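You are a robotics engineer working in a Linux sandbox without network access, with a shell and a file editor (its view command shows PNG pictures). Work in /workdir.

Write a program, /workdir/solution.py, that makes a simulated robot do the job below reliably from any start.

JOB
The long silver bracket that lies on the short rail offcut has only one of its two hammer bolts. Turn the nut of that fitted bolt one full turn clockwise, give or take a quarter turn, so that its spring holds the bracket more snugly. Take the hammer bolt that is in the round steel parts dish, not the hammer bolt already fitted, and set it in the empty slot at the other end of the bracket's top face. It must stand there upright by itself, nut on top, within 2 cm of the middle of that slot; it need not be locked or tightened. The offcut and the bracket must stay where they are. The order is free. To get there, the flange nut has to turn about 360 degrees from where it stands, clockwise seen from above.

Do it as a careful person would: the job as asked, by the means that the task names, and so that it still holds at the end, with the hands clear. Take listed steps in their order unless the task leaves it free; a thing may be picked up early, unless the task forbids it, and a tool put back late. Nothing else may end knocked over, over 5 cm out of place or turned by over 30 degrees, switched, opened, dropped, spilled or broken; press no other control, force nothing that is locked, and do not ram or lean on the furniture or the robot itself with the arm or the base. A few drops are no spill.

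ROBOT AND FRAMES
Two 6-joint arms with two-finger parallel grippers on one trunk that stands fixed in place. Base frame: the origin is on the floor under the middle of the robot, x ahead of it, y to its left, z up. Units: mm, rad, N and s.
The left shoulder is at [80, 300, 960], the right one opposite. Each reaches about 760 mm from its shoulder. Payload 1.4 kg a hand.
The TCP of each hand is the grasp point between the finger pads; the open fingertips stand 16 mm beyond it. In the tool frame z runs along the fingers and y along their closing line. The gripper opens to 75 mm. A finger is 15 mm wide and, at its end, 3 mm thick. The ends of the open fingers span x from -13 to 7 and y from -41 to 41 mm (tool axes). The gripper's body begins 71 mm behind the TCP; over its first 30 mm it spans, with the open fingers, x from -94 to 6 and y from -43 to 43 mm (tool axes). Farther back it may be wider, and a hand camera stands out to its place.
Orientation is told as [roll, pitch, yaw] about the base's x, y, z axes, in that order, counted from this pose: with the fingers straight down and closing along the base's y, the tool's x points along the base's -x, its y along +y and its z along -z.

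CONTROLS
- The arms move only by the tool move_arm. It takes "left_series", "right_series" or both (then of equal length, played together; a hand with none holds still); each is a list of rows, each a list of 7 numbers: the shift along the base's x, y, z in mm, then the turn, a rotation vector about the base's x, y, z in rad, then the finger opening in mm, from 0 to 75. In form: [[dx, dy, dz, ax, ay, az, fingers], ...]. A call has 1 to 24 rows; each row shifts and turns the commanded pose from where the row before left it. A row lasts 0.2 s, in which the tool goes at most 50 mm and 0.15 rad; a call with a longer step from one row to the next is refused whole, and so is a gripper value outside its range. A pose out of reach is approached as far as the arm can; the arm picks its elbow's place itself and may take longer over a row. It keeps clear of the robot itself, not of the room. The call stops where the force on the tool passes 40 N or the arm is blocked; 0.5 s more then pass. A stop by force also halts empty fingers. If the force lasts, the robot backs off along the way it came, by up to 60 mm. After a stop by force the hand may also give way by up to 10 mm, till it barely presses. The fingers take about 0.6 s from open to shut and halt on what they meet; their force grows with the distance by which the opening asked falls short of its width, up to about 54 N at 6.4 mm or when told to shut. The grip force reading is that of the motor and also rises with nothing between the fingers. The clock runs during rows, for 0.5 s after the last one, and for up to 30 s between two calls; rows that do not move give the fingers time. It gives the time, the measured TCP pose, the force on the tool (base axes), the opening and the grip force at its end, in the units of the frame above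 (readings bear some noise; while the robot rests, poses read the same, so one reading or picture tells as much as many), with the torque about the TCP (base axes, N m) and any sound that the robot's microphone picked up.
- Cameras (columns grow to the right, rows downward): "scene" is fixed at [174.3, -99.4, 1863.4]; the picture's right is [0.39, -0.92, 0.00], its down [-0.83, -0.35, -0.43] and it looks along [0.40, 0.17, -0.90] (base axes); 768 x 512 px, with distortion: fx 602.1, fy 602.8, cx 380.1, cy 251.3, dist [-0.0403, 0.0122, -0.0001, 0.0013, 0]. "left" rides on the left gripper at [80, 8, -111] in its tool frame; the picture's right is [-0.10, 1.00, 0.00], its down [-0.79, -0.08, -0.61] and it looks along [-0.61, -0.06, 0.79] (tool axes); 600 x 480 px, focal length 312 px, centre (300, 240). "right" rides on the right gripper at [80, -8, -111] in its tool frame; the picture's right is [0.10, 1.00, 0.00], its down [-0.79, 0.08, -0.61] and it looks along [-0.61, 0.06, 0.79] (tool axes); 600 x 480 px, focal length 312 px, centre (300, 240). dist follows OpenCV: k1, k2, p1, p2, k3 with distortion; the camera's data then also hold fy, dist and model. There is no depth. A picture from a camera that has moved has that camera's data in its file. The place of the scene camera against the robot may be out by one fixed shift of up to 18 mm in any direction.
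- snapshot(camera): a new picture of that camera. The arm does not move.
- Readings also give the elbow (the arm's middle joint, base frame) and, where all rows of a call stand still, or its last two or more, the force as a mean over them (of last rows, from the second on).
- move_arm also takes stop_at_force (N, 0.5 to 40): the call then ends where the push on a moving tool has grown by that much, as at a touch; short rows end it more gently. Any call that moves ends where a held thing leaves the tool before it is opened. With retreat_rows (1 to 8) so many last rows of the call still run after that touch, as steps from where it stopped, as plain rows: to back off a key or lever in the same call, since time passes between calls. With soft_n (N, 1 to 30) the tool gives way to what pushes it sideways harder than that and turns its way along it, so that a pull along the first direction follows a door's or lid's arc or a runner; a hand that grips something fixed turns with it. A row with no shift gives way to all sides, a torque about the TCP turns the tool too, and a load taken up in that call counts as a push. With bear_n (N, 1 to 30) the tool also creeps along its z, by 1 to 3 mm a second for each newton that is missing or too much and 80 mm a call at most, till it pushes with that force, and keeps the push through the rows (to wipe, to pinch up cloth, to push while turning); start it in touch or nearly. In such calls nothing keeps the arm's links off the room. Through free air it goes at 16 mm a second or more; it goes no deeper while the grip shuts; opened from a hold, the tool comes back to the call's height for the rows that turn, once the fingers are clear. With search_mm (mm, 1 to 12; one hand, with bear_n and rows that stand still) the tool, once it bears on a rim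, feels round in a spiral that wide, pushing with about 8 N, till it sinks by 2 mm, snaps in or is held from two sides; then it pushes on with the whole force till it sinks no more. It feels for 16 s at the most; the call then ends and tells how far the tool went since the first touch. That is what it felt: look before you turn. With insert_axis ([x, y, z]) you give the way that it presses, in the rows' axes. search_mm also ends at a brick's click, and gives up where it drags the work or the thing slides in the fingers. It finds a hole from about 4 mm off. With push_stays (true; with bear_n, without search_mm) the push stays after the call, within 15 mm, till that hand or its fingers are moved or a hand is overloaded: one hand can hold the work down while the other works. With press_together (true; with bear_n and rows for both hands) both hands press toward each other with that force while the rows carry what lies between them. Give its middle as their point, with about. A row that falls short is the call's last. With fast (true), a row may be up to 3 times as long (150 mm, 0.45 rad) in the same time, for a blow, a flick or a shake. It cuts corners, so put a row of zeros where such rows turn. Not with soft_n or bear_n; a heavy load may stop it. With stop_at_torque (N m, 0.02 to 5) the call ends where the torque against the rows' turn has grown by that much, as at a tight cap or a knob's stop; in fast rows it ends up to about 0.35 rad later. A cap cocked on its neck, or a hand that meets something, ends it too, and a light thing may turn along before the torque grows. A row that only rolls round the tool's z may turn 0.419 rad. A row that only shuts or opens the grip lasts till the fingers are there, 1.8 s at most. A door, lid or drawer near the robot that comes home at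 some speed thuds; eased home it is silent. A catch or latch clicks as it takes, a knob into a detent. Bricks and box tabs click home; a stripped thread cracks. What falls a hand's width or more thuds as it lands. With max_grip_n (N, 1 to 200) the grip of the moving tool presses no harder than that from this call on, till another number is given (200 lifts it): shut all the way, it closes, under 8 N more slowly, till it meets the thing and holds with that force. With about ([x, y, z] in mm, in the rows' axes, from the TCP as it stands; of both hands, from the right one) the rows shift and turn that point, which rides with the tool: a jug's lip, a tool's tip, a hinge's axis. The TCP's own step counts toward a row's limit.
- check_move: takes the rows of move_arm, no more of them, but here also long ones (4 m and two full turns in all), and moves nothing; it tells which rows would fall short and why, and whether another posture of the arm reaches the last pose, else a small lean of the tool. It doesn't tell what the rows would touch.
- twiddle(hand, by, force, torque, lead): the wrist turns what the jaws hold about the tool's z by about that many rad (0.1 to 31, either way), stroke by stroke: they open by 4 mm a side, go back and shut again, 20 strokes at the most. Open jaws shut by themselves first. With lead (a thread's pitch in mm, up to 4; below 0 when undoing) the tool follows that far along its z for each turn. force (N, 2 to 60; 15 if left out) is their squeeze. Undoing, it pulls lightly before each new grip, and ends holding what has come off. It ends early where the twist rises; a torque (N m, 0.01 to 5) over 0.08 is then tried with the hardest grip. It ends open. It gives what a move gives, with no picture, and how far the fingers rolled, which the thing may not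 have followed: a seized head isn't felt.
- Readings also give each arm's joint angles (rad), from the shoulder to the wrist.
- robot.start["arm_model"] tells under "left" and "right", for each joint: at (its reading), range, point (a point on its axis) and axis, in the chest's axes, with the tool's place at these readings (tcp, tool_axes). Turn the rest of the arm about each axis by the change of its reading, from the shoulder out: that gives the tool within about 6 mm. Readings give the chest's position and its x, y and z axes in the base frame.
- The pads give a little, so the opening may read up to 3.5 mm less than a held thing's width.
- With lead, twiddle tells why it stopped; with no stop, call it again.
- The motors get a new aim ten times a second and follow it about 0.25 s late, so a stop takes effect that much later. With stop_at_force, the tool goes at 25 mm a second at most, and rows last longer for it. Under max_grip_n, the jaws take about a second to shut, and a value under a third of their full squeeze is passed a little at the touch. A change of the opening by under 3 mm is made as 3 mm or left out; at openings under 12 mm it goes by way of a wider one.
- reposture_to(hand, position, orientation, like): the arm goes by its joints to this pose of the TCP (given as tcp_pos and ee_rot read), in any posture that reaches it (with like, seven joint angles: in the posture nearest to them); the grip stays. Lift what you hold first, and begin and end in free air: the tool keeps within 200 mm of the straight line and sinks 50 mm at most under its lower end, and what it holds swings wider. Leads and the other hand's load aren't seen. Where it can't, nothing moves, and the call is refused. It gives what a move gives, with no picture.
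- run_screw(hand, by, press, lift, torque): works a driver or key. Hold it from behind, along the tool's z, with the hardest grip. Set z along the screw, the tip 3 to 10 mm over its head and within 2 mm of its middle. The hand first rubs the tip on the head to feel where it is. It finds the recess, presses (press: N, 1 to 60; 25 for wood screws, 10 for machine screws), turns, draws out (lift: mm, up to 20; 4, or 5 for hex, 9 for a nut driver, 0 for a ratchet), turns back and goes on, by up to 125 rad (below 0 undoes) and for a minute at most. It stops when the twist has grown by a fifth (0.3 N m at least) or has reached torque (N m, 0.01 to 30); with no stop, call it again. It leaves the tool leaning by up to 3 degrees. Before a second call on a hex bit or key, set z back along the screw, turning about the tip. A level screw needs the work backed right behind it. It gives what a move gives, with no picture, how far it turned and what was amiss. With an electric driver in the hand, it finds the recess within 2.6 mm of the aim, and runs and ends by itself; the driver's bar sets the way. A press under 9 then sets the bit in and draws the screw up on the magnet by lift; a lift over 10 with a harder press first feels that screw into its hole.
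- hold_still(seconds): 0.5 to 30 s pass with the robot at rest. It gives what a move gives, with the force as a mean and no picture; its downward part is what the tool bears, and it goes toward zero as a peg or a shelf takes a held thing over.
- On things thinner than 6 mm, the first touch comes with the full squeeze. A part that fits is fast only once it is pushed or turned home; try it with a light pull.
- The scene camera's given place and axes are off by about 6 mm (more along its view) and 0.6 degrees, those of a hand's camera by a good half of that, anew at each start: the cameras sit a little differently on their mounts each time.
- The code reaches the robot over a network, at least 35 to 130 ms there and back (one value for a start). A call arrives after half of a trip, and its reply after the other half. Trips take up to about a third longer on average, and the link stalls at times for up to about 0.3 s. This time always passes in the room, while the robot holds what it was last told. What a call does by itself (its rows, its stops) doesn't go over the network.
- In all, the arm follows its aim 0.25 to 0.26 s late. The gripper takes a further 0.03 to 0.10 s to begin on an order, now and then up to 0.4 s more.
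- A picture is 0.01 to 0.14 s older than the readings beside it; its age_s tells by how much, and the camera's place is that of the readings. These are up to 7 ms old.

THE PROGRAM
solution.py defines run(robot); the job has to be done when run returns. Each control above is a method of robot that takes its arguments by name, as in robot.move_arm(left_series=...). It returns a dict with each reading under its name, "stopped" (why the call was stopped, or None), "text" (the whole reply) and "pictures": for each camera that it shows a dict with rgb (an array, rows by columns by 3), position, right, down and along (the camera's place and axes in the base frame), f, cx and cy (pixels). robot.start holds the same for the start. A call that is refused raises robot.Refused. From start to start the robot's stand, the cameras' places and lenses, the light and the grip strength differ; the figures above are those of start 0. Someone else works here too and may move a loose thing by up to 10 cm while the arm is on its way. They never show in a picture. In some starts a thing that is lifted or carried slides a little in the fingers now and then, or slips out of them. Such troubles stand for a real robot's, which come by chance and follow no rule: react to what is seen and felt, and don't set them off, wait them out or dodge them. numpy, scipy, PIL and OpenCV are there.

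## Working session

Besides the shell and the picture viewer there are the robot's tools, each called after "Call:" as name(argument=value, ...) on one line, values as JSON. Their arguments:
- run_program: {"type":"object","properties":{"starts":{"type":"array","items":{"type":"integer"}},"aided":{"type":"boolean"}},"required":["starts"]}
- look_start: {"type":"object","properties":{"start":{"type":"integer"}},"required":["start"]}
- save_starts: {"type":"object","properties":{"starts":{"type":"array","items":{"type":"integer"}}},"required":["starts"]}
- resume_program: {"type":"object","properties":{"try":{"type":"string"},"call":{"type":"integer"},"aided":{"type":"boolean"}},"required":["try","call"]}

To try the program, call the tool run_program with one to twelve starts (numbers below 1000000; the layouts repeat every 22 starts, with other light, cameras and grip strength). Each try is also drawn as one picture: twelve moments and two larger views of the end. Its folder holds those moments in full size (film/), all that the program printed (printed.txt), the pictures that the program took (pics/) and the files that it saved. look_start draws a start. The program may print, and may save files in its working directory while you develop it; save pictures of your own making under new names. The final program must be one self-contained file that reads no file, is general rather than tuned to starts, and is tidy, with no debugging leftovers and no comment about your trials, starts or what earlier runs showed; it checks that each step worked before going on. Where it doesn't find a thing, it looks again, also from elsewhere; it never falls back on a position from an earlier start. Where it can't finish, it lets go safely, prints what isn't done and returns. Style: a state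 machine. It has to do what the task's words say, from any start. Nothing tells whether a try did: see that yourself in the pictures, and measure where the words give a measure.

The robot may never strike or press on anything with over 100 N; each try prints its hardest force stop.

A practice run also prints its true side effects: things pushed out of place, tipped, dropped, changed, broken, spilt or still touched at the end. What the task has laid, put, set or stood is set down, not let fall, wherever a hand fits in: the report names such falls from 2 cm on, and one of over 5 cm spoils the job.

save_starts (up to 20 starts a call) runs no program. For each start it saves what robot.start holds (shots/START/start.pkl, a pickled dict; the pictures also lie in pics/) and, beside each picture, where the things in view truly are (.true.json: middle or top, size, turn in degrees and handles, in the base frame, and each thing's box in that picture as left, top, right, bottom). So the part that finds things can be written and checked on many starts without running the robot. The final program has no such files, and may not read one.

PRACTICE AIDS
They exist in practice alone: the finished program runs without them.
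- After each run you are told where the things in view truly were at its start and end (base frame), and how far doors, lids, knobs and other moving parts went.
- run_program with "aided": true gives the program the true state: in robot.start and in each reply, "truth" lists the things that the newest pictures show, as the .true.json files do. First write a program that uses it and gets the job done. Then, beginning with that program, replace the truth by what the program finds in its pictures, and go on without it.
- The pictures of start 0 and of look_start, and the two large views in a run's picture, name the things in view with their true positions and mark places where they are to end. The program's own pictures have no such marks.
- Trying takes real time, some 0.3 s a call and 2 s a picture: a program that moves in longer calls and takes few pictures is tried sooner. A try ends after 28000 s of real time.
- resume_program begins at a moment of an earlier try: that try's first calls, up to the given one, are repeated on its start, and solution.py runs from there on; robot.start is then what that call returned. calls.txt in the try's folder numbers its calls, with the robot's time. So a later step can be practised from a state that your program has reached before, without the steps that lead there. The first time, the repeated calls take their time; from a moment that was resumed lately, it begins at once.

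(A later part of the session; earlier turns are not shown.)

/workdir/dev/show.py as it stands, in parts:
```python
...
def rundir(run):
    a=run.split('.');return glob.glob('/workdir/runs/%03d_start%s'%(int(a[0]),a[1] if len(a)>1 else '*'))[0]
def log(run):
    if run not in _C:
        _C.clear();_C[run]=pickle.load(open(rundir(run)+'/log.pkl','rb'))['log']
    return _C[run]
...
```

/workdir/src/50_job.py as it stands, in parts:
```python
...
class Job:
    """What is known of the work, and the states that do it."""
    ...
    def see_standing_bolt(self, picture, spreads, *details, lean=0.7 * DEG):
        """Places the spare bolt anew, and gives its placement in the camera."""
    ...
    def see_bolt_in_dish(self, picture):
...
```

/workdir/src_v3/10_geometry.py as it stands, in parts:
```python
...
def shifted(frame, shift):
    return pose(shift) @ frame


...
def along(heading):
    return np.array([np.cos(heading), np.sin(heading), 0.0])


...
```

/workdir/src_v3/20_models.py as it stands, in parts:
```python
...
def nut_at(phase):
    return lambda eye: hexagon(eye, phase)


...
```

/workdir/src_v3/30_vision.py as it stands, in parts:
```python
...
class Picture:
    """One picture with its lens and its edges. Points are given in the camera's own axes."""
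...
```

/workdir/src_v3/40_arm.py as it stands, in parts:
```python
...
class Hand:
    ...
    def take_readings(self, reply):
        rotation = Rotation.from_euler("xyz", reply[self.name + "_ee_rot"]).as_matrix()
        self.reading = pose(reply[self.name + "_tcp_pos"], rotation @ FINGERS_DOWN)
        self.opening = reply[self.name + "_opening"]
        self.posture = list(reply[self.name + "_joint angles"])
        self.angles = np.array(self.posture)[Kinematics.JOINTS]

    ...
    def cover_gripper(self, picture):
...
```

Call:
run_program(starts=[1001,2002,3003,70008,80009,90010])

```text
start 1001: the program ran to its end; ended at 227 s after 142 calls; force stops 0; side effects: none; picture: runs/023_start1001/film.png
truly, at the start (base frame, mm): flange nut middle [535.0, 112.0, 976.0], turned to 0.0 degrees (shut 0.0, open 1438.0); hammer bolt middle [560.0, -170.0, 890.0], turned 180.0 degrees; long bracket middle [519.0, 62.0, 916.0], turned 90.0 degrees; sprung washer middle [560.0, -170.0, 878.0], slid to -0.0 (shut 0.0, open 18.0); flange nut middle [560.0, -170.0, 904.0], turned to 0.0 degrees (shut 0.0, open 1438.0); steel parts dish middle [560.0, -170.0, 871.0], turned 180.0 degrees; rail offcut middle [535.0, 112.0, 900.0], turned 90.0 degrees; hammer bolt middle [535.0, 112.0, 962.0], turned -180.0 degrees; sprung washer middle [535.0, 112.0, 961.0], slid to 11.0 (shut 0.0, open 18.0); short bracket middle [720.0, -20.0, 856.0], turned -110.0 degrees
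truly, at the end (base frame, mm): flange nut middle [534.0, 112.0, 974.0], turned to 361.0 degrees (shut 0.0, open 1438.0); hammer bolt middle [533.0, 12.0, 976.0], turned 179.0 degrees; long bracket middle [519.0, 62.0, 916.0], turned 90.0 degrees; sprung washer middle [534.0, 112.0, 961.0], slid to 11.0 (shut 0.0, open 18.0); hammer bolt middle [534.0, 112.0, 962.0], turned -179.0 degrees; steel parts dish middle [560.0, -170.0, 871.0], turned -180.0 degrees; rail offcut middle [535.0, 112.0, 900.0], turned 90.0 degrees; flange nut middle [533.0, 12.0, 990.0], turned to 0.5 degrees (shut 0.0, open 1438.0); sprung washer middle [533.0, 12.0, 964.0], slid to -0.0 (shut 0.0, open 18.0)
truly, parts that move: flange nut turns from 0 (shut) to 1438 (open) degrees: 0 at the start, 0 to 79.9 on the way, 79.9 at the end; sprung washer slides from 0 (shut) to 18 (open) mm: -0 at the start, -0 to 11 on the way, -0 at the end; flange nut turns from 0 (shut) to 1438 (open) degrees: 0 at the start, 0 to 0 on the way, -0 at the end; flange nut turns from 0 (shut) to 1438 (open) degrees: 110.1 at the start, 110.1 to 261.3 on the way, 261.3 at the end; flange nut turns from 0 (shut) to 1438 (open) degrees: 263.1 at the start, 263.1 to 292.2 on the way, 292.2 at the end; flange nut turns from 0 (shut) to 1438 (open) degrees: 321.8 at the start, 321.8 to 361 on the way, 361 at the end; flange nut turns from 0 (shut) to 1438 (open) degrees: 0 at the start, 0 to 0 on the way, 0 at the end; flange nut turns from 0 (shut) to 1438 (open) degrees: 0 at the start, 0 to 0 on the way, 0 at the end

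start 2002: the program ran to its end; ended at 214 s after 126 calls; force stops 0; side effects: none; picture: runs/023_start2002/film.png
truly, at the start (base frame, mm): flange nut middle [585.0, 212.0, 976.0], turned to 0.0 degrees (shut 0.0, open 1438.0); hammer bolt middle [610.0, -70.0, 890.0], turned 180.0 degrees; long bracket middle [569.0, 162.0, 916.0], turned 90.0 degrees; rail offcut middle [585.0, 212.0, 900.0], turned 90.0 degrees; hammer bolt middle [585.0, 212.0, 962.0], turned -180.0 degrees; sprung washer middle [585.0, 212.0, 961.0], slid to 11.0 (shut 0.0, open 18.0); sprung washer middle [610.0, -70.0, 878.0], slid to -0.0 (shut 0.0, open 18.0); flange nut middle [610.0, -70.0, 904.0], turned to 0.0 degrees (shut 0.0, open 1438.0); steel parts dish middle [610.0, -70.0, 871.0], turned 180.0 degrees; ring spanner middle [797.0, 304.0, 854.0], turned -168.0 degrees; marker pen middle [810.0, 220.0, 859.0], turned -155.0 degrees; short bracket middle [770.0, 80.0, 856.0], turned -110.0 degrees
truly, at the end (base frame, mm): flange nut middle [586.0, 211.0, 974.0], turned to 359.2 degrees (shut 0.0, open 1438.0); hammer bolt middle [582.0, 111.0, 976.0], turned -180.0 degrees; long bracket middle [569.0, 162.0, 916.0], turned 90.0 degrees; sprung washer middle [586.0, 211.0, 961.0], slid to 11.0 (shut 0.0, open 18.0); hammer bolt middle [586.0, 211.0, 962.0], turned 177.0 degrees; rail offcut middle [585.0, 212.0, 900.0], turned 90.0 degrees; flange nut middle [582.0, 111.0, 990.0], turned to 0.8 degrees (shut 0.0, open 1438.0); sprung washer middle [582.0, 111.0, 964.0], slid to -0.0 (shut 0.0, open 18.0); steel parts dish middle [610.0, -70.0, 871.0], turned 180.0 degrees
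truly, parts that move: flange nut turns from 0 (shut) to 1438 (open) degrees: 0 at the start, 0 to 95.7 on the way, 95.7 at the end; sprung washer slides from 0 (shut) to 18 (open) mm: 11 at the start, -0 to 11 on the way, -0 at the end; flange nut turns from 0 (shut) to 1438 (open) degrees: 0 at the start, 0 to 0 on the way, 0 at the end; flange nut turns from 0 (shut) to 1438 (open) degrees: 125.1 at the start, 125.1 to 184.7 on the way, 184.6 at the end; flange nut turns from 0 (shut) to 1438 (open) degrees: 185.4 at the start, 185.4 to 303.6 on the way, 303.6 at the end; flange nut turns from 0 (shut) to 1438 (open) degrees: 245.1 at the start, 245.1 to 305 on the way, 305 at the end; flange nut turns from 0 (shut) to 1438 (open) degrees: 332.1 at the start, 332.1 to 359.2 on the way, 359.2 at the end; flange nut turns from 0 (shut) to 1438 (open) degrees: 0 at the start, 0 to 0 on the way, 0 at the end

start 3003: the program ran to its end; ended at 224 s after 135 calls; force stops 0; side effects: none; picture: runs/023_start3003/film.png
truly, at the start (base frame, mm): flange nut middle [535.0, 112.0, 976.0], turned to 0.0 degrees (shut 0.0, open 1438.0); hammer bolt middle [560.0, -170.0, 890.0], turned 180.0 degrees; long bracket middle [519.0, 62.0, 916.0], turned 90.0 degrees; sprung washer middle [560.0, -170.0, 878.0], slid to -0.0 (shut 0.0, open 18.0); flange nut middle [560.0, -170.0, 904.0], turned to 0.0 degrees (shut 0.0, open 1438.0); steel parts dish middle [560.0, -170.0, 871.0], turned 180.0 degrees; rail offcut middle [535.0, 112.0, 900.0], turned 90.0 degrees; hammer bolt middle [535.0, 112.0, 962.0], turned -180.0 degrees; sprung washer middle [535.0, 112.0, 961.0], slid to 11.0 (shut 0.0, open 18.0); short bracket middle [720.0, -20.0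, 856.0], turned -110.0 degrees
truly, at the end (base frame, mm): flange nut middle [535.0, 112.0, 974.0], turned to 360.9 degrees (shut 0.0, open 1438.0); hammer bolt middle [533.0, 12.0, 976.0], turned -180.0 degrees; long bracket middle [519.0, 62.0, 916.0], turned 90.0 degrees; sprung washer middle [535.0, 112.0, 961.0], slid to 11.0 (shut 0.0, open 18.0); hammer bolt middle [535.0, 112.0, 962.0], turned 179.0 degrees; rail offcut middle [535.0, 112.0, 900.0], turned 90.0 degrees; steel parts dish middle [560.0, -170.0, 871.0], turned -180.0 degrees; flange nut middle [533.0, 12.0, 990.0], turned to 0.1 degrees (shut 0.0, open 1438.0); sprung washer middle [533.0, 12.0, 964.0], slid to -0.0 (shut 0.0, open 18.0); ring spanner middle [747.0, 204.0, 854.0], turned -168.0 degrees
truly, parts that move: flange nut turns from 0 (shut) to 1438 (open) degrees: 0 at the start, 0 to 80.3 on the way, 80.3 at the end; sprung washer slides from 0 (shut) to 18 (open) mm: -0 at the start, -0 to 11 on the way, -0 at the end; flange nut turns from 0 (shut) to 1438 (open) degrees: 0 at the start, 0 to 0 on the way, -0 at the end; flange nut turns from 0 (shut) to 1438 (open) degrees: 109.8 at the start, 109.8 to 290.5 on the way, 290.5 at the end; flange nut turns from 0 (shut) to 1438 (open) degrees: 319.7 at the start, 319.6 to 361 on the way, 360.9 at the end; flange nut turns from 0 (shut) to 1438 (open) degrees: 0 at the start, 0 to 0 on the way, 0 at the end; flange nut turns from 0 (shut) to 1438 (open) degrees: 0 at the start, 0 to 0 on the way, 0 at the end; flange nut turns from 0 (shut) to 1438 (open) degrees: 0 at the start, 0 to 0 on the way, 0 at the end

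start 70008: the program ran to its end; ended at 216 s after 134 calls; force stops 0; side effects: none; picture: runs/023_start70008/film.png
truly, at the start (base frame, mm): flange nut middle [535.0, 112.0, 976.0], turned to 0.0 degrees (shut 0.0, open 1438.0); hammer bolt middle [560.0, -170.0, 890.0], turned 180.0 degrees; long bracket middle [519.0, 62.0, 916.0], turned 90.0 degrees; sprung washer middle [560.0, -170.0, 878.0], slid to -0.0 (shut 0.0, open 18.0); flange nut middle [560.0, -170.0, 904.0], turned to 0.0 degrees (shut 0.0, open 1438.0); steel parts dish middle [560.0, -170.0, 871.0], turned 180.0 degrees; rail offcut middle [535.0, 112.0, 900.0], turned 90.0 degrees; hammer bolt middle [535.0, 112.0, 962.0], turned -180.0 degrees; sprung washer middle [535.0, 112.0, 961.0], slid to 11.0 (shut 0.0, open 18.0); short bracket middle [720.0, -20.0, 856.0], turned -110.0 degrees
truly, at the end (base frame, mm): flange nut middle [535.0, 112.0, 974.0], turned to 360.5 degrees (shut 0.0, open 1438.0); hammer bolt middle [533.0, 11.0, 976.0], turned -179.0 degrees; long bracket middle [519.0, 62.0, 916.0], turned 90.0 degrees; sprung washer middle [535.0, 112.0, 961.0], slid to 11.0 (shut 0.0, open 18.0); hammer bolt middle [535.0, 112.0, 962.0], turned 180.0 degrees; rail offcut middle [535.0, 112.0, 900.0], turned 90.0 degrees; steel parts dish middle [560.0, -170.0, 871.0], turned -180.0 degrees; flange nut middle [533.0, 11.0, 990.0], turned to 0.0 degrees (shut 0.0, open 1438.0); sprung washer middle [533.0, 11.0, 964.0], slid to -0.0 (shut 0.0, open 18.0)
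truly, parts that move: flange nut turns from 0 (shut) to 1438 (open) degrees: 0 at the start, 0 to 78.6 on the way, 78.6 at the end; sprung washer slides from 0 (shut) to 18 (open) mm: -0 at the start, -0 to 11 on the way, -0 at the end; flange nut turns from 0 (shut) to 1438 (open) degrees: 0 at the start, 0 to 0 on the way, -0 at the end; flange nut turns from 0 (shut) to 1438 (open) degrees: 109.3 at the start, 109.3 to 288.3 on the way, 288.3 at the end; flange nut turns from 0 (shut) to 1438 (open) degrees: 319.3 at the start, 319.3 to 360.5 on the way, 360.5 at the end; flange nut turns from 0 (shut) to 1438 (open) degrees: 0 at the start, 0 to 0 on the way, 0 at the end; flange nut turns from 0 (shut) to 1438 (open) degrees: 0 at the start, 0 to 0 on the way, 0 at the end; flange nut turns from 0 (shut) to 1438 (open) degrees: 0 at the start, 0 to 0 on the way, 0 at the end

start 80009: the program ran to its end; ended at 221 s after 137 calls; force stops 0; side effects: none; picture: runs/023_start80009/film.png
truly, at the start (base frame, mm): flange nut middle [535.0, 162.0, 976.0], turned to 0.0 degrees (shut 0.0, open 1438.0); hammer bolt middle [560.0, -120.0, 890.0], turned 180.0 degrees; long bracket middle [519.0, 112.0, 916.0], turned 90.0 degrees; sprung washer middle [560.0, -120.0, 878.0], slid to -0.0 (shut 0.0, open 18.0); flange nut middle [560.0, -120.0, 904.0], turned to 0.0 degrees (shut 0.0, open 1438.0); steel parts dish middle [560.0, -120.0, 871.0], turned 180.0 degrees; rail offcut middle [535.0, 162.0, 900.0], turned 90.0 degrees; hammer bolt middle [535.0, 162.0, 962.0], turned -180.0 degrees; sprung washer middle [535.0, 162.0, 961.0], slid to 11.0 (shut 0.0, open 18.0); ring spanner middle [747.0, 254.0, 854.0], turned -168.0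 degrees
truly, at the end (base frame, mm): flange nut middle [535.0, 162.0, 974.0], turned to 362.0 degrees (shut 0.0, open 1438.0); hammer bolt middle [532.0, 62.0, 976.0], turned -180.0 degrees; long bracket middle [519.0, 112.0, 916.0], turned 90.0 degrees; sprung washer middle [535.0, 162.0, 961.0], slid to 11.0 (shut 0.0, open 18.0); hammer bolt middle [535.0, 162.0, 962.0], turned 179.0 degrees; rail offcut middle [535.0, 162.0, 900.0], turned 90.0 degrees; flange nut middle [532.0, 62.0, 990.0], turned to 0.0 degrees (shut 0.0, open 1438.0); sprung washer middle [532.0, 62.0, 964.0], slid to -0.0 (shut 0.0, open 18.0); steel parts dish middle [560.0, -120.0, 871.0], turned -180.0 degrees
truly, parts that move: flange nut turns from 0 (shut) to 1438 (open) degrees: 0 at the start, 0 to 103 on the way, 103 at the end; sprung washer slides from 0 (shut) to 18 (open) mm: -0 at the start, -0 to 11 on the way, -0 at the end; flange nut turns from 0 (shut) to 1438 (open) degrees: 0 at the start, 0 to 0 on the way, -0 at the end; flange nut turns from 0 (shut) to 1438 (open) degrees: 133 at the start, 132.9 to 283.6 on the way, 283.6 at the end; flange nut turns from 0 (shut) to 1438 (open) degrees: 313.2 at the start, 313.2 to 362 on the way, 362 at the end; flange nut turns from 0 (shut) to 1438 (open) degrees: 0 at the start, 0 to 0 on the way, 0 at the end; flange nut turns from 0 (shut) to 1438 (open) degrees: 0 at the start, 0 to 0 on the way, 0 at the end; flange nut turns from 0 (shut) to 1438 (open) degrees: 0 at the start, 0 to 0 on the way, 0 at the end

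start 90010: the program ran to its end; ended at 215 s after 134 calls; force stops 0; side effects: none; picture: runs/023_start90010/film.png
truly, at the start (base frame, mm): flange nut middle [535.0, 162.0, 976.0], turned to 0.0 degrees (shut 0.0, open 1438.0); hammer bolt middle [560.0, -120.0, 890.0], turned 180.0 degrees; long bracket middle [519.0, 112.0, 916.0], turned 90.0 degrees; sprung washer middle [560.0, -120.0, 878.0], slid to -0.0 (shut 0.0, open 18.0); flange nut middle [560.0, -120.0, 904.0], turned to 0.0 degrees (shut 0.0, open 1438.0); steel parts dish middle [560.0, -120.0, 871.0], turned 180.0 degrees; rail offcut middle [535.0, 162.0, 900.0], turned 90.0 degrees; hammer bolt middle [535.0, 162.0, 962.0], turned -180.0 degrees; sprung washer middle [535.0, 162.0, 961.0], slid to 11.0 (shut 0.0, open 18.0); ring spanner middle [747.0, 254.0, 854.0], turned -168.0 degrees
truly, at the end (base frame, mm): flange nut middle [535.0, 162.0, 974.0], turned to 360.9 degrees (shut 0.0, open 1438.0); hammer bolt middle [532.0, 62.0, 976.0], turned 179.0 degrees; long bracket middle [519.0, 112.0, 916.0], turned 90.0 degrees; sprung washer middle [535.0, 162.0, 961.0], slid to 11.0 (shut 0.0, open 18.0); hammer bolt middle [535.0, 162.0, 962.0], turned 180.0 degrees; rail offcut middle [535.0, 162.0, 900.0], turned 90.0 degrees; flange nut middle [532.0, 62.0, 990.0], turned to 0.1 degrees (shut 0.0, open 1438.0); sprung washer middle [532.0, 62.0, 964.0], slid to -0.0 (shut 0.0, open 18.0); steel parts dish middle [560.0, -120.0, 871.0], turned 180.0 degrees
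truly, parts that move: flange nut turns from 0 (shut) to 1438 (open) degrees: 0 at the start, 0 to 103.5 on the way, 103.5 at the end; sprung washer slides from 0 (shut) to 18 (open) mm: -0 at the start, -0 to 11 on the way, -0 at the end; flange nut turns from 0 (shut) to 1438 (open) degrees: 0 at the start, 0 to 0 on the way, 0 at the end; flange nut turns from 0 (shut) to 1438 (open) degrees: 133.8 at the start, 133.8 to 284.1 on the way, 284.1 at the end; flange nut turns from 0 (shut) to 1438 (open) degrees: 314.3 at the start, 314.3 to 360.9 on the way, 360.9 at the end; flange nut turns from 0 (shut) to 1438 (open) degrees: 0 at the start, 0 to 0 on the way, 0 at the end; flange nut turns from 0 (shut) to 1438 (open) degrees: 0 at the start, 0 to 0 on the way, 0 at the end; flange nut turns from 0 (shut) to 1438 (open) degrees: 0 at the start, 0 to 0 on the way, 0 at the end
```

```bash
cd /workdir; for d in runs/023*; do echo "## $d"; cat $d/printed.txt; grep -E "TROUBLE|STOP|SOUND|mount|plan|AT SLOT|held|^\[[0-9]+\] bolt" $d/notes.txt | cut -c1-170; done
```

```text
## runs/023_start1001
[6] mount q 0.70/106 [-8.3 -2.5 11.2] [ 0. -0.  0.]
[96] mount q 0.85/106 [ 3.1  3.  -3.3] [-0.1  0.2 -0.1]
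[99] bolt q 0.53/84 [ 551.25 -179.23  874.86] vs slot [  27.08 -183.61  -93.14] lean 0.0 []
[102] bolt q 0.57/84 [ 552.36 -177.43  874.58] vs slot [  28.17 -181.82  -93.42] lean 0.0 []
[102] plan right 48.00 10.34
[105] bolt q 0.54/125 [ 551.58 -175.44  875.36] vs slot [  27.38 -179.83  -92.64] lean 0.0 []
[109] bolt q 0.49/125 [ 551.57 -175.06  875.29] vs slot [  27.37 -179.45  -92.71] lean 0.0 []
[119] bolt q 0.47/125 [ 551.8  -175.57  875.45] vs slot [  27.6  -179.96  -92.56] lean 0.0 []
[123] held q 0.44/145 [ 6.14 -0.1  17.08] [ 0.33 -1.36  0.43] 16.70 []
[127] held q 0.54/148 [ 6.14 -0.11 16.57] [ 0.01 -0.76  0.08] 16.70 []
[127] AT SLOT [-37.62  -1.47  14.91] [-4.05 10.44 20.5 ] [ 6.82 -7.03  0.42] [-3.3, -3.8, -2.8] [-0.07, 0.09, 0.1]
[130] held q 0.51/144 [ 6.32 -0.1  16.16] [-0.09 -0.09 -0.11] 16.70 []
[130] AT SLOT [-12.44  -0.55   5.59] [21.13 11.43 11.05] [ 7.   -6.75  0.53] [-5.4, -3.2, -3.7] [0.04, 0.02, -0.06]
[134] held q 0.53/108 [ 6.57 -0.05 16.17] [-0.32  2.59 -0.17] 16.70 []
[134] AT SLOT [-14.88  -5.64  -7.1 ] [19.2   6.13 -6.91] [ 1.09  0.05 -0.37] [-5.0, -4.1, -1.3] [0.06, -0.08, 0.0]
[140] bolt q 0.55/84 [524.5    3.93 959.96] vs slot [-0.83 -0.64 -8.03] lean 2.7 []
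## runs/023_start2002
[6] mount q 0.80/106 [ 0.   2.4 -0.8] [ 0.1 -0.2 -0.2]
[83] mount q 0.79/106 [-0.  -1.9  1.2] [ 0.  -0.2  0.1]
[86] bolt q 0.62/84 [598.95 -58.41 885.98] vs slot [  28.52 -183.43  -94.37] lean 0.6 []
[89] bolt q 0.58/84 [600.57 -55.9  885.9 ] vs slot [  30.13 -180.91  -94.45] lean 0.5 []
[89] plan right 66.00 10.50
[92] bolt q 0.46/131 [599.43 -52.87 886.58] vs slot [  28.98 -177.89  -93.76] lean 0.5 []
[95] bolt q 0.52/85 [598.3  -52.42 885.52] vs slot [  27.84 -177.45  -94.83] lean 0.6 []
[101] bolt q 0.49/45 [598.52 -52.64 885.48] vs slot [  28.07 -177.67  -94.86] lean 0.4 []
[105] held q 0.45/143 [ 5.15 -0.01 14.5 ] [-0.16 -1.63 -0.38] 16.70 []
[109] held q 0.44/141 [ 5.1  -0.06 14.46] [ 0.56 -0.41  0.53] 16.70 []
[109] AT SLOT [-38.45  -1.82  12.84] [-4.75  9.86 18.16] [ 6.45 -6.72 -0.03] [-2.9, -4.1, -2.4] [-0.01, 0.03, 0.04]
[112] held q 0.44/143 [ 5.01 -0.11 14.63] [ 0.14 -0.28  0.33] 16.70 []
[112] AT SLOT [-11.65   1.61   6.38] [21.99 13.3  12.06] [ 7.17 -7.09  0.08] [-6.6, -5.2, -2.3] [0.04, -0.03, -0.07]
[117] held q 0.49/101 [ 4.65 -0.11 14.82] [-0.55  1.12 -0.24] 16.70 []
[117] AT SLOT [-18.62  -6.43  -7.35] [15.41  5.48 -6.81] [ 1.32 -0.44 -0.14] [-6.0, -6.6, -0.9] [0.06, 0.02, 0.04]
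[123] bolt q 0.53/84 [569.86 123.82 973.3 ] vs slot [-1.55 -1.38 -7.05] lean 1.4 []
## runs/023_start3003
[6] mount q 0.75/106 [-4.3 -3.4  3. ] [ 0.1  0.  -0. ]
[93] mount q 0.83/106 [ 1.2 -0.1 -2.5] [ 0.1 -0.1 -0.2]
[96] bolt q 0.61/84 [ 539.63 -165.11  882.2 ] vs slot [  28.08 -183.61  -94.15] lean 0.0 []
[99] bolt q 0.60/84 [ 541.1  -163.18  881.88] vs slot [  29.55 -181.68  -94.47] lean 0.1 []
[99] plan right 48.00 11.47
[102] bolt q 0.51/131 [ 539.4  -161.45  883.03] vs slot [  27.85 -179.94  -93.32] lean 0.3 []
[105] bolt q 0.46/124 [ 539.93 -161.08  882.72] vs slot [  28.37 -179.58  -93.64] lean 0.2 []
[111] bolt q 0.47/124 [ 540.43 -162.04  882.56] vs slot [  28.88 -180.54  -93.79] lean 0.0 []
[115] held q 0.47/145 [ 6.4  -0.15 16.72] [ 0.91 -2.27 -0.35] 16.60 []
[119] held q 0.53/145 [ 6.35 -0.03 16.74] [-0.2  -0.26  0.38] 16.60 []
[119] AT SLOT [-38.72  -1.8   14.7 ] [-5.16 10.22 20.18] [ 6.83 -6.85  0.57] [-4.1, -4.1, -2.7] [-0.03, 0.09, 0.09]
[122] held q 0.49/145 [ 6.49  0.02 16.54] [-0.25  0.02 -0.34] 16.60 []
[122] AT SLOT [-12.52   0.88   4.59] [21.   13.11  9.85] [ 6.75 -6.5   0.9 ] [-4.8, -2.5, -4.0] [0.0, 0.01, -0.04]
[127] held q 0.50/108 [ 6.2  -0.01 16.85] [ 0.04  1.09 -0.17] 16.60 []
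[127] AT SLOT [-13.22  -5.55  -7.35] [20.9   6.12 -6.34] [ 1.24 -1.27 -0.55] [-5.2, -3.8, -1.4] [0.12, -0.04, 0.0]
[133] bolt q 0.55/84 [511.58  18.36 968.45] vs slot [-0.11 -0.17 -7.89] lean 2.1 []
## runs/023_start70008
[6] mount q 0.75/106 [0.7 0.7 3.4] [ 0.1  0.2 -0. ]
[91] mount q 0.81/106 [ 2.6  1.5 -1.5] [-0.1  0.1  0.1]
[94] bolt q 0.57/84 [ 567.69 -174.22  867.07] vs slot [  27.15 -185.01  -95.04] lean 0.3 []
[97] bolt q 0.53/84 [ 568.81 -171.72  866.9 ] vs slot [  28.26 -182.52  -95.2 ] lean 0.0 []
[97] plan right 48.00 11.60
[100] bolt q 0.49/124 [ 567.   -169.94  868.04] vs slot [  26.44 -180.74  -94.06] lean 0.3 []
[103] bolt q 0.41/125 [ 567.07 -169.09  867.79] vs slot [  26.51 -179.89  -94.32] lean 0.3 []
[110] bolt q 0.45/125 [ 567.52 -169.31  867.51] vs slot [  26.96 -180.11  -94.6 ] lean 0.5 []
[114] held q 0.40/146 [ 5.82 -0.28 17.76] [ 0.98 -2.26  0.04] 16.70 []
[118] held q 0.53/146 [ 5.6  -0.28 17.86] [0.02 0.09 0.32] 16.70 []
[118] AT SLOT [-35.05  -0.81  17.44] [-1.37 10.89 22.92] [ 6.91 -6.85  0.04] [-2.1, -2.7, -0.7] [-0.02, 0.06, 0.09]
[121] held q 0.46/146 [ 5.38 -0.31 18.21] [ 0.02 -0.02  0.  ] 16.70 []
[121] AT SLOT [-13.    -2.07   3.56] [20.73  9.67  8.65] [ 6.71 -6.24  0.07] [-5.0, -3.7, -2.9] [-0.04, 0.05, -0.04]
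[126] held q 0.46/107 [ 5.07 -0.26 18.17] [-0.12  0.71 -0.2 ] 16.70 []
[126] AT SLOT [-12.74  -5.32  -7.98] [21.35  6.41 -6.62] [ 1.4  -1.78 -0.44] [-4.2, -4.2, -0.5] [0.11, -0.07, 0.02]
[132] bolt q 0.55/84 [540.12  10.19 954.06] vs slot [-0.81 -0.66 -8.05] lean 3.0 []
## runs/023_start80009
[6] mount q 0.77/106 [ 1.2 -1.  -0.9] [ 0.1  0.1 -0.1]
[92] mount q 0.82/106 [-3.4 -0.2  2.8] [ 0.1  0.2 -0. ]
[95] bolt q 0.64/84 [ 579.32 -108.98  873.02] vs slot [  28.94 -182.75  -94.66] lean 0.0 []
[98] bolt q 0.66/84 [ 579.21 -107.31  872.91] vs slot [  28.84 -181.07  -94.77] lean 0.0 []
[98] plan right 52.00 11.61
[101] bolt q 0.50/131 [ 577.88 -105.28  874.15] vs slot [  27.54 -179.03  -93.53] lean 0.0 []
[104] bolt q 0.46/124 [ 577.83 -104.75  873.7 ] vs slot [  27.49 -178.5   -93.98] lean 0.0 []
[110] bolt q 0.48/124 [ 577.56 -104.88  874.18] vs slot [  27.23 -178.63  -93.5 ] lean 0.0 []
[114] held q 0.48/150 [ 7.27 -0.07 15.92] [ 0.84 -2.16  0.29] 16.60 []
[118] held q 0.58/150 [ 7.18 -0.06 16.11] [-0.2  -0.07 -0.02] 16.60 []
[118] AT SLOT [-36.84  -2.67  14.15] [-3.29  9.5  19.24] [ 6.44 -6.32  0.77] [-3.5, -3.8, -3.0] [-0.03, 0.06, 0.09]
[121] held q 0.52/149 [ 7.18 -0.04 16.22] [-0.06 -0.03  0.  ] 16.60 []
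[121] AT SLOT [-13.3   -0.11   5.85] [20.22 11.96 11.29] [ 6.59 -6.88  0.64] [-5.2, -4.1, -1.5] [-0.04, 0.03, 0.01]
[128] held q 0.54/110 [ 6.91 -0.14 16.35] [ 0.27 -0.32 -0.19] 16.60 []
[128] AT SLOT [-14.67  -5.47  -8.43] [19.49  5.94 -6.99] [ 1.19 -2.04 -0.98] [-5.1, -4.8, -1.5] [0.08, -0.03, 0.03]
[134] bolt q 0.54/84 [546.28  72.33 960.22] vs slot [-2.18 -1.1  -7.46] lean 2.8 []
## runs/023_start90010
[6] mount q 0.71/106 [-0.1  1.3  0.7] [ 0.1 -0.1  0. ]
[94] mount q 0.83/106 [ 2.5 -2.1  2.7] [0.  0.1 0. ]
[97] bolt q 0.58/84 [ 552.31 -128.38  868.23] vs slot [  28.95 -184.6   -94.67] lean 0.0 []
[100] bolt q 0.65/84 [ 552.41 -127.35  868.88] vs slot [  29.05 -183.58  -94.02] lean 0.1 []
[100] plan right 52.00 10.87
[103] bolt q 0.49/131 [ 551.08 -125.    869.5 ] vs slot [  27.7  -181.23  -93.39] lean 0.2 []
[106] bolt q 0.45/131 [ 551.09 -124.61  869.37] vs slot [  27.7  -180.85  -93.53] lean 0.0 []
[110] bolt q 0.51/131 [ 551.87 -124.53  869.28] vs slot [  28.48 -180.77  -93.62] lean 0.5 []
[114] held q 0.47/146 [ 5.76 -0.02 15.32] [ 0.16 -2.22  0.55] 16.70 []
[118] held q 0.55/146 [ 5.65  0.   15.48] [-0.19 -0.16 -0.09] 16.70 []
[118] AT SLOT [-36.75  -1.74  15.73] [-3.14 10.3  20.78] [ 6.22 -6.34  0.53] [-3.9, -4.6, -2.6] [-0.02, 0.03, 0.07]
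[121] held q 0.52/146 [ 5.72 -0.05 15.4 ] [-0.07 -0.11 -0.04] 16.70 []
[121] AT SLOT [-14.72  -0.01   4.42] [18.85 12.01  9.74] [ 6.54 -6.68  0.56] [-4.8, -2.9, -3.0] [-0.03, 0.06, -0.05]
[126] held q 0.46/103 [ 5.74 -0.08 15.01] [-0.13  0.66 -0.41] 16.70 []
[126] AT SLOT [-15.29  -5.48  -7.78] [18.83  6.13 -6.61] [ 1.31 -1.52 -0.63] [-5.0, -4.5, -1.2] [0.07, -0.07, -0.01]
[132] bolt q 0.59/84 [523.22  55.47 955.31] vs slot [-1.54 -1.   -7.59] lean 2.4 []
```

View /workdir/runs/023_start2002/film.png

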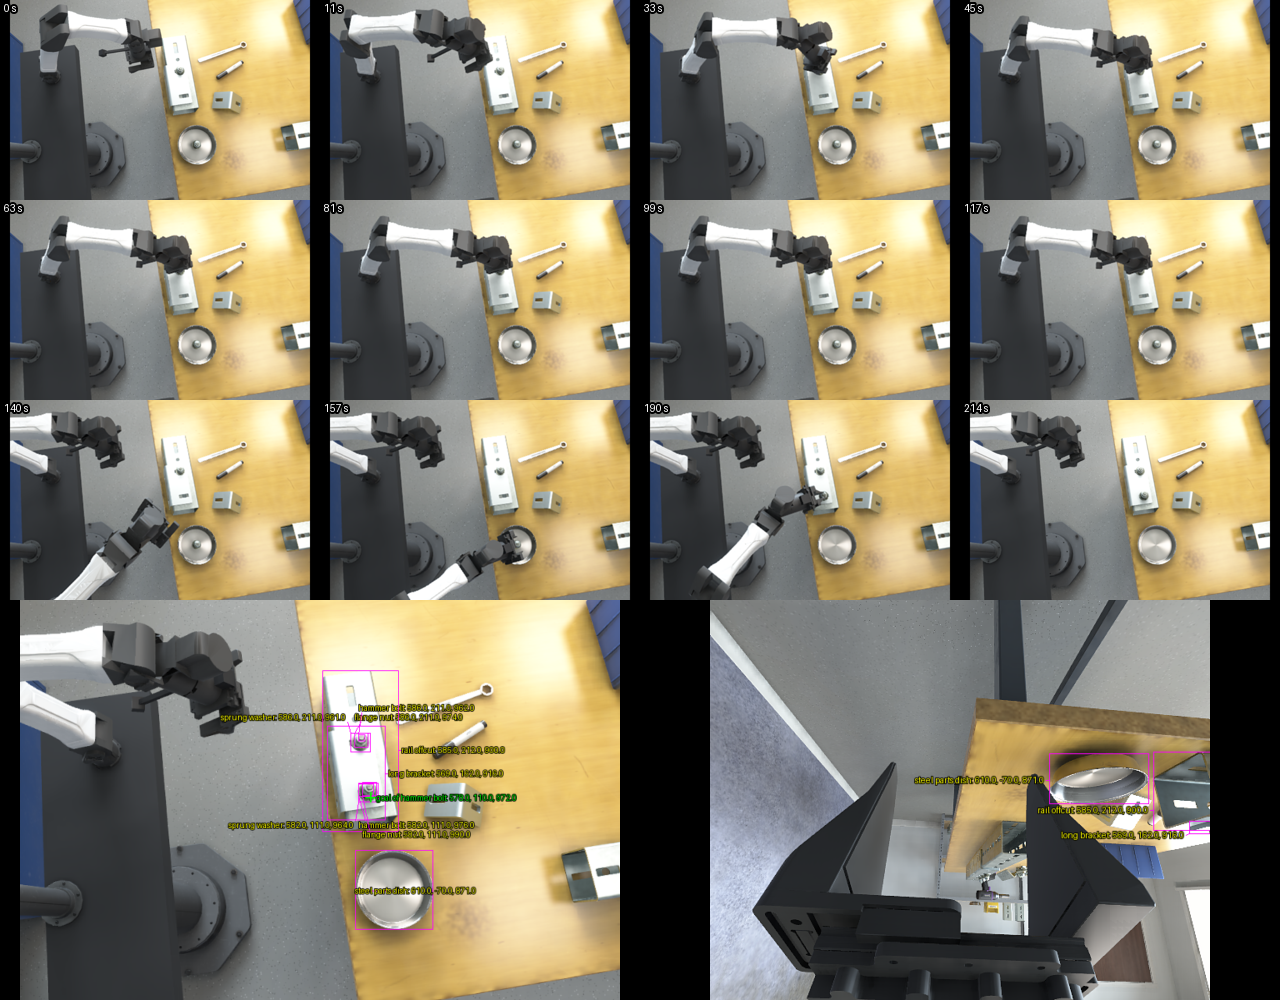

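```bash
cd /workdir && cat dev/load.py; cat dev/mont.py | head -30; grep -n "" runs/023_start3003/notes.txt | sed -n 95,175p | cut -c1-150
```

```text
import glob,sys,pickle,json,time
sys.path.insert(0,'/workdir/dev')
from mont import mont
for _f in sorted(glob.glob('/workdir/src/*.py')): exec(compile(open(_f).read(),_f,'exec'))
np.set_printoptions(suppress=True,linewidth=200,precision=2)
def draw(pic,items,z=3,half=None,flip=True):
    im=cv2.resize(pic.rgb,None,fx=z,fy=z,interpolation=cv2.INTER_CUBIC);cs=[(255,0,0),(0,255,0),(0,128,255)];c=None
    for k,(fn,pl) in enumerate(items):
        _,u,_=pic.trace(fn(inverse(pl)[:3,3]),pl)
        if c is None and len(u): c=((u.min(0)+u.max(0))/2*z).astype(int)
        for a in u: cv2.circle(im,tuple(np.round((a+.5)*z-.5).astype(int).tolist()),1,cs[k%3],-1)
    if half is not None and c is not None:
        im=np.pad(im,((half[1],half[1]),(half[0],half[0]),(0,0)))[c[1]:c[1]+2*half[1],c[0]:c[0]+2*half[0]]
    return np.ascontiguousarray(im[::-1,::-1]) if flip and pic.rgb.shape[1]==600 else im
import sys,glob
from PIL import Image,ImageDraw
def mont(files,out,cols=3,scale=1.0,flip=True,crop=None):
    ims=[]
    for f in files:
        im=Image.open(f).convert('RGB') if isinstance(f,str) else Image.fromarray(f)
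        if flip and im.size==(600,480): im=im.rotate(180)
        if crop: im=im.crop(crop)
        im=im.resize((int(im.width*scale),int(im.height*scale)),Image.LANCZOS)
        if isinstance(f,str): ImageDraw.Draw(im).text((3,3),f.split('/')[-1],fill=(255,0,255))
        ims.append(im)
    w=max(i.width for i in ims);h=max(i.height for i in ims)
    W=Image.new('RGB',(w*cols,h*((len(ims)+cols-1)//cols)))
    for k,i in enumerate(ims): W.paste(i,((k%cols)*w,(k//cols)*h))
    W.save(out)
95:[79] jaws 0 16.60 [2.9, -1.5, 0.2] [0.01, 0.01, 0.09] []
96:[79] == turn_nut
97:[80] moved [ 0.9  1.2 -0.4] [-0.   0.   0.3] elbow 1.36 [3.6, -2.9, 1.5] [-0.17, -0.05, 0.05]
98:[81] moved [ 0.6  1.  -1.2] [-0.   0.2  0.3] elbow 1.36 [-3.4, 0.7, -0.1] [0.0, 0.21, 0.13]
99:[82] moved [-0.7 -1.1  0.4] [ 0. -0.  0.] elbow 1.36 [-2.5, 1.1, 0.4] [0.01, 0.09, -0.03]
100:[83] jaws 44 43.70 [-2.1, 0.6, -0.9] [0.01, -0.01, 0.02] []
101:[83] == check_nut
102:[85] rail q 0.52/318 surprise [-0.6 -0.4 -0.3] [ 0.3 -0.3  0.2] err [-24.7   7.4  14.9] [-3.1  3.4  7.2]
103:[85] nut q 0.50/84 [-0.2  0.3  0. ] turned 361.0 [] []
104:[85] == survey
105:[86] moved [-1.8 -1.6  1.4] [ 0.4 -0.8 -0.1] elbow 1.91 [3.5, -1.6, 2.2] [0.0, -0.05, -0.02]
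106:[87] jaws 75 74.80 [1.9, -1.4, 1.3] [0.03, -0.03, -0.01] []
107:[88] scene True q 0.60/494 [513.97 118.53 976.33] [ 537.   -160.35  869.1 ]
108:[88] == find_bolt
109:[89] moved [ 1.4 -1.6 -0.4] [ 0.2  0.1 -0.2] elbow 1.89 [0.6, 0.4, -0.2] [0.02, -0.06, -0.05]
110:[90] jaws 75 75.00 [1.1, 0.7, -0.3] [-0.03, -0.06, -0.09] []
111:[91] moved [-0.9 -1.7 -5.3] [-0.1  0.8 -0.1] elbow 1.55 [-2.5, -2.0, -1.9] [-0.01, 0.06, -0.02]
112:[93] mount q 0.83/106 [ 1.2 -0.1 -2.5] [ 0.1 -0.1 -0.2]
113:[93] rail q 0.63/441 surprise [-6.6 -0.1  6.4] [-0.2 -0.5  0.2] err [-22.2   6.7  18.3] [-0.1 -0.5  0.2]
114:[94] moved [ 2.3 -0.3 -0.4] [-0.1  0.2 -0.1] elbow 1.30 [-4.1, 0.4, -0.5] [0.03, -0.01, 0.09]
115:[96] before q 0.66/100
116:[96] bolt q 0.61/84 [ 539.63 -165.11  882.2 ] vs slot [  28.08 -183.61  -94.15] lean 0.0 []
117:[96] == approach_bolt
118:[97] moved [ 0.1 -1.5 -4. ] [0.  0.6 0. ] elbow 1.74 [1.5, 0.6, 2.0] [0.01, 0.08, -0.05]
119:[99] bolt q 0.60/84 [ 541.1  -163.18  881.88] vs slot [  29.55 -181.68  -94.47] lean 0.1 []
120:[99] turns q 0.50/92 0.00 11.47
121:[99] plan right 48.00 11.47
122:[100] moved [-0.2 -0.9 -2.1] [-0.3  0.4  0.1] elbow 1.63 [-6.6, -2.4, -1.5] [0.04, -0.05, 0.08]
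123:[102] bolt q 0.51/131 [ 539.4  -161.45  883.03] vs slot [  27.85 -179.94  -93.32] lean 0.3 []
124:[103] moved [-0.5  0.  -2.8] [-0.3  0.4 -0.1] elbow 1.72 [0.4, -0.7, 1.7] [-0.03, 0.07, 0.05]
125:[105] bolt q 0.46/124 [ 539.93 -161.08  882.72] vs slot [  28.37 -179.58  -93.64] lean 0.2 []
126:[105] == grip_bolt
127:[109] settle True [-0.15 -0.48  0.08] elbow 1.75
128:[111] bolt q 0.47/124 [ 540.43 -162.04  882.56] vs slot [  28.88 -180.54  -93.79] lean 0.0 []
129:[112] jaws 0 16.60 [-0.7, 0.4, 1.1] [-0.01, 0.07, 0.0] []
130:[112] == lift_bolt
131:[115] held q 0.47/145 [ 6.4  -0.15 16.72] [ 0.91 -2.27 -0.35] 16.60 []
132:[115] == carry_bolt
133:[116] moved [ 0.7 -0.1 -0.9] [ 0.1 -0.3  0.1] elbow 1.36 [-3.7, -1.4, -2.3] [0.04, -0.08, 0.02]
134:[117] moved [-2.3 -0.9 -2.8] [-0.4  0.3  0.4] elbow 1.38 [-2.1, -3.7, -2.1] [-0.07, 0.1, 0.05]
135:[119] held q 0.53/145 [ 6.35 -0.03 16.74] [-0.2  -0.26  0.38] 16.60 []
136:[119] rail q 0.61/277 surprise [-1.3 -0.8 -2.5] [-0.3 -0.   0.2] err [-23.1   6.2  16.7] [-0.5 -0.4  0.4]
137:[119] AT SLOT [-38.72  -1.8   14.7 ] [-5.16 10.22 20.18] [ 6.83 -6.85  0.57] [-4.1, -4.1, -2.7] [-0.03, 0.09, 0.09]
138:[119] == aim_bolt
139:[120] moved [-0.8  0.9 -2.2] [-0.2  0.4  0.2] elbow 1.28 [-4.6, -2.3, -1.2] [0.04, -0.01, -0.01]
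140:[122] held q 0.49/145 [ 6.49  0.02 16.54] [-0.25  0.02 -0.34] 16.60 []
141:[122] rail q 0.57/236 surprise [-1.1  1.9 -0.3] [0.  0.1 0.3] err [-24.2   8.2  16.5] [-0.4 -0.3  0.7]
142:[122] AT SLOT [-12.52   0.88   4.59] [21.   13.11  9.85] [ 6.75 -6.5   0.9 ] [-4.8, -2.5, -4.0] [0.0, 0.01, -0.04]
143:[123] moved [ 0.1 -0.1  0.7] [-0.2  0.2  0.3] elbow 1.28 [4.0, 3.6, 0.3] [-0.04, 0.11, 0.08]
144:[123] settle True [-0.11 -0.38  0.67] elbow 1.28
145:[123] == insert_bolt
146:[125] moved [ 5.3  2.5 14.4] [ 1.4 -2.6 -0.2] elbow 1.10 [-4.5, -3.7, -1.0] [0.13, -0.05, 0.0]
147:[127] held q 0.50/108 [ 6.2  -0.01 16.85] [ 0.04  1.09 -0.17] 16.60 []
148:[127] rail q 0.55/171 surprise [ 2.6 -2.5  0.3] [ 0.2  0.3 -0.5] err [-21.6   5.7  17. ] [-0.2  0.1  0.3]
149:[127] AT SLOT [-13.22  -5.55  -7.35] [20.9   6.12 -6.34] [ 1.24 -1.27 -0.55] [-5.2, -3.8, -1.4] [0.12, -0.04, 0.0]
150:[127] == release_bolt
151:[128] moved [ 0.7 -0.6  0.6] [ 0.1 -0.2 -0.2] elbow 1.10 [2.8, 2.2, 1.8] [-0.07, 0.02, -0.02]
152:[129] jaws 54 53.70 [-0.2, -0.9, 0.1] [0.0, 0.0, 0.02] []
153:[130] moved [ 1.9 -0.5  0.4] [ 0.1 -0.4 -0.1] elbow 1.18 [4.0, 3.4, 2.2] [0.03, 0.01, 0.05]
154:[130] == check_bolt
155:[131] moved [-1.   1.3 -6.1] [-0.3  0.5 -0.3] elbow 1.24 [1.3, 2.3, 1.4] [0.0, 0.04, -0.02]
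156:[133] rail q 0.52/424 surprise [-1.2  2.6  0. ] [-0.  -0.1  0.4] err [-22.8   8.4  16.9] [-0.2 -0.1  0.7]
157:[133] bolt q 0.55/84 [511.58  18.36 968.45] vs slot [-0.11 -0.17 -7.89] lean 2.1 []
158:[133] == survey
159:[134] moved [ 0.7 -0.6  2.9] [ 0.1 -1.  -0.4] elbow 1.89 [2.5, 0.6, 2.4] [0.0, -0.03, -0.08]
160:[135] jaws 75 74.80 [1.8, -0.1, 1.1] [0.02, -0.07, -0.04] []
161:[135] == report
```

```bash
cd /workdir && cat > dev/fp1.py <<'EOF'
from show import *
import types
class Fake:
    Refused=Exception
    def __init__(s,start): s.start=start
def setup(run,n,data):
    L=data['log'];e=L[n-1];nx=L[min(n,len(L)-1)];nm=list(e['pics'])[0]
    j=Job(Fake(data['start']));h=j.hand=[h for h in j.hands if h.name==nm][0]
    h.take_readings(L[n-2]);H=nx['hands'][nm];h.mount=H['mount'];h.remainder=H['error']
    for k,v in nx['job'].items(): setattr(j,k,v)
    p=Picture(e['pics'][nm]);h.cover_gripper(p);return j,p,e
FITS=[];_l=locate
import load
def loc(*a,**k): f=_l(*a,**k);FITS.append(f);return f
load.locate=loc
if __name__=='__main__':
  rng=np.random.default_rng(0)
  for run in sys.argv[1:]:
    data=pickle.load(open(rundir(run)+'/log.pkl','rb'));L=data['log']
    ns=[e['n'] for e in L if e['call']=='snapshot' and e['state'] in('find_bolt','approach_bolt','grip_bolt')][1:6]
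    for k,n in enumerate(ns):
        out=[]
        for d in (0,8,15,25,40,60,80,100):
            j,p,e=setup(run,n,data);true=j.bolt[:3,3].copy();s=d*along(rng.uniform(0,7));j.bolt=shifted(j.bolt,s);j.dish=shifted(j.dish,s);del FITS[:]
            try:
                if k==0: j.see_bolt_in_dish(p)
                elif k==1: j.see_standing_bolt(p,(4,4,2))
                else: j.see_standing_bolt(p,[(5,5,2),(2.5,2.5,2),(1.2,1.2,1.2)][k-2],nut_at(j.spare_phase))
                r='%3.0f'%np.linalg.norm(j.bolt[:3,3]-true)
            except NotSeen: r='  -'
            out.append('%s(%s)'%(r,' '.join('%.2f'%f.quality for f in FITS)))
        print(run,k,' '.join(out),flush=True)
EOF
cd dev && time python3 fp1.py 23.1001 23.2002 23.3003 23.70008 23.80009 23.90010
```

```text
23.1001 0   0(0.66 0.53)   0(0.66 0.53)   0(0.66 0.53)   0(0.67 0.53)   0(0.66 0.53)   0(0.67 0.53)   -(0.13)   -(0.12)
23.1001 1   0(0.57)   1(0.58)   1(0.58)   8(0.39)   -(0.12)   -(0.26)   -(0.13)   -(0.20)
23.1001 2   0(0.54)   1(0.54)   0(0.54)   1(0.53)   -(0.17)   -(0.16)   -(0.10)   -(0.08)
23.1001 3   0(0.49)   1(0.48)  13(0.37)  15(0.36)   -(0.09)   -(0.12)   -(0.08)   -(0.13)
23.1001 4   0(0.47)   1(0.45)   -(0.21)   -(0.10)   -(0.17)   -(0.20)   -(0.16)   -(0.08)
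23.2002 0   0(0.63 0.62)   0(0.66 0.62)   0(0.66 0.62)   0(0.63 0.62)   0(0.66 0.62)   0(0.66 0.62)   -(0.10)   -(0.12)
23.2002 1   0(0.57)   0(0.58)   0(0.57)   -(0.17)   -(0.11)  56(0.31)   -(0.12)   -(0.21)
23.2002 2   0(0.46)   0(0.46)   0(0.45)   5(0.40)   -(0.18)   -(0.16)   -(0.13)   -(0.11)
23.2002 3   0(0.52)   1(0.51)   -(0.26)  24(0.30)   -(0.26)   -(0.24)   -(0.17)  99(0.29)
23.2002 4   0(0.49)   7(0.44)   -(0.24)   -(0.04)   -(0.00)   -(0.18)  80(0.28)   -(0.00)
23.3003 0   0(0.66 0.61)   0(0.66 0.61)   0(0.66 0.61)   0(0.66 0.61)   0(0.66 0.61)   -(0.14)   -(0.11)   -(0.15)
23.3003 1   0(0.60)   0(0.60)   1(0.59)  15(0.36)  21(0.44)   -(0.16)   -(0.25)   -(0.18)
23.3003 2   0(0.52)   0(0.52)   1(0.51)   1(0.51)   -(0.23)   -(0.15)   -(0.07)   -(0.09)
23.3003 3   0(0.46)   1(0.45)   -(0.24)  15(0.36)   -(0.19)   -(0.13)   -(0.10)   -(0.14)
23.3003 4   0(0.47)   7(0.32)   -(0.10)   -(0.17)   -(0.16)   -(0.10)   -(0.13)   -(0.08)
23.70008 0   0(0.64 0.57)   0(0.64 0.57)   0(0.64 0.57)   0(0.64 0.57)   0(0.64 0.57)   0(0.64 0.57)   -(0.17)   -(0.15)
23.70008 1   0(0.53)   0(0.53)   1(0.53)   -(0.17)   -(0.16)   -(0.20)   -(0.21)   -(0.20)
23.70008 2   0(0.49)   0(0.49)   1(0.49)   1(0.48)   -(0.27)   -(0.13)   -(0.11)   -(0.17)
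23.70008 3   0(0.41)   2(0.38)  13(0.33)   -(0.11)   -(0.16)   -(0.17)   -(0.13)   -(0.16)
23.70008 4   0(0.45)   2(0.40)   -(0.10)   -(0.06)   -(0.21)   -(0.12)   -(0.19)   -(0.15)
23.80009 0   0(0.67 0.64)   0(0.66 0.64)   0(0.66 0.64)   0(0.67 0.64)   0(0.65 0.64)   -(0.14)   -(0.13)   -(0.16)
23.80009 1   0(0.66)   0(0.66)   0(0.67)  14(0.43)   -(0.17)   -(0.23)   -(0.14)   -(0.15)
23.80009 2   0(0.50)   0(0.50)   0(0.50)   -(0.15)   -(0.21)   -(0.15)   -(0.16)   -(0.08)
23.80009 3   0(0.46)   1(0.45)   4(0.35)  21(0.33)   -(0.19)   -(0.17)   -(0.12)   -(0.13)
23.80009 4   0(0.47)   5(0.43)  13(0.37)   -(0.20)   -(0.17)   -(0.16)   -(0.15)   -(0.12)
23.90010 0   0(0.66 0.58)   0(0.66 0.58)   0(0.66 0.58)   0(0.65 0.58)   0(0.66 0.58)   0(0.66 0.58)   -(0.11)   -(0.14)
23.90010 1   0(0.65)   0(0.65)   0(0.64)   -(0.16)   -(0.25)   -(0.15)  72(0.36)   -(0.20)
23.90010 2   0(0.49)   0(0.49)   0(0.49)   -(0.13)   -(0.18)   -(0.16)   -(0.16)   -(0.10)
23.90010 3   0(0.45)   1(0.45)   -(0.21)   -(0.14)   -(0.19)   -(0.13)   -(0.08)   -(0.09)
23.90010 4   0(0.50)   -(0.21)  13(0.32)   -(0.26)   -(0.18)   -(0.18)   -(0.18)   -(0.16)
real	1m5.761s
user	1m5.792s
sys	0m0.152s
```

```bash
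cd /workdir && for k in bolt held rail nut mount turns; do echo $k; cat runs/02[0-3]*/notes.txt runs/01[6-9]*/notes.txt 2>/dev/null | grep -E "^\[[0-9]+\] $k q" | awk '{print $4}' | sort -n | awk '{a[NR]=$1} END{for(i=1;i<=12;i++)printf "%s ",a[i]; print "... n=" NR, "median", a[int(NR/2)]}'; done; ls runs | wc -l
```

```text
bolt
0.30/84 0.35/131 0.36/131 0.36/131 0.37/131 0.37/131 0.37/131 0.38/131 0.38/131 0.38/131 0.39/124 0.39/124 ... n=287 median 0.50/84
held
0.34/149 0.35/141 0.35/143 0.35/81 0.36/141 0.36/146 0.36/174 0.37/139 0.37/139 0.37/140 0.37/141 0.38/100 ... n=322 median 0.49/145
rail
0.38/194 0.40/276 0.40/287 0.41/203 0.42/269 0.42/274 0.42/278 0.43/209 0.43/268 0.43/271 0.43/274 0.43/287 ... n=890 median 0.56/324
nut
0.26/92 0.29/91 0.35/91 0.35/91 0.36/91 0.36/91 0.36/91 0.37/91 0.37/91 0.38/84 0.38/84 0.38/91 ... n=489 median 0.46/85
mount
0.40/106 0.63/130 0.67/106 0.69/106 0.70/106 0.70/106 0.71/106 0.71/106 0.72/106 0.72/106 0.72/106 0.72/106 ... n=83 median 0.77/106
turns
0.40/91 0.41/91 0.41/91 0.41/92 0.42/91 0.42/91 0.43/91 0.43/92 0.43/92 0.43/92 0.43/92 0.44/92 ... n=48 median 0.46/92
68
```

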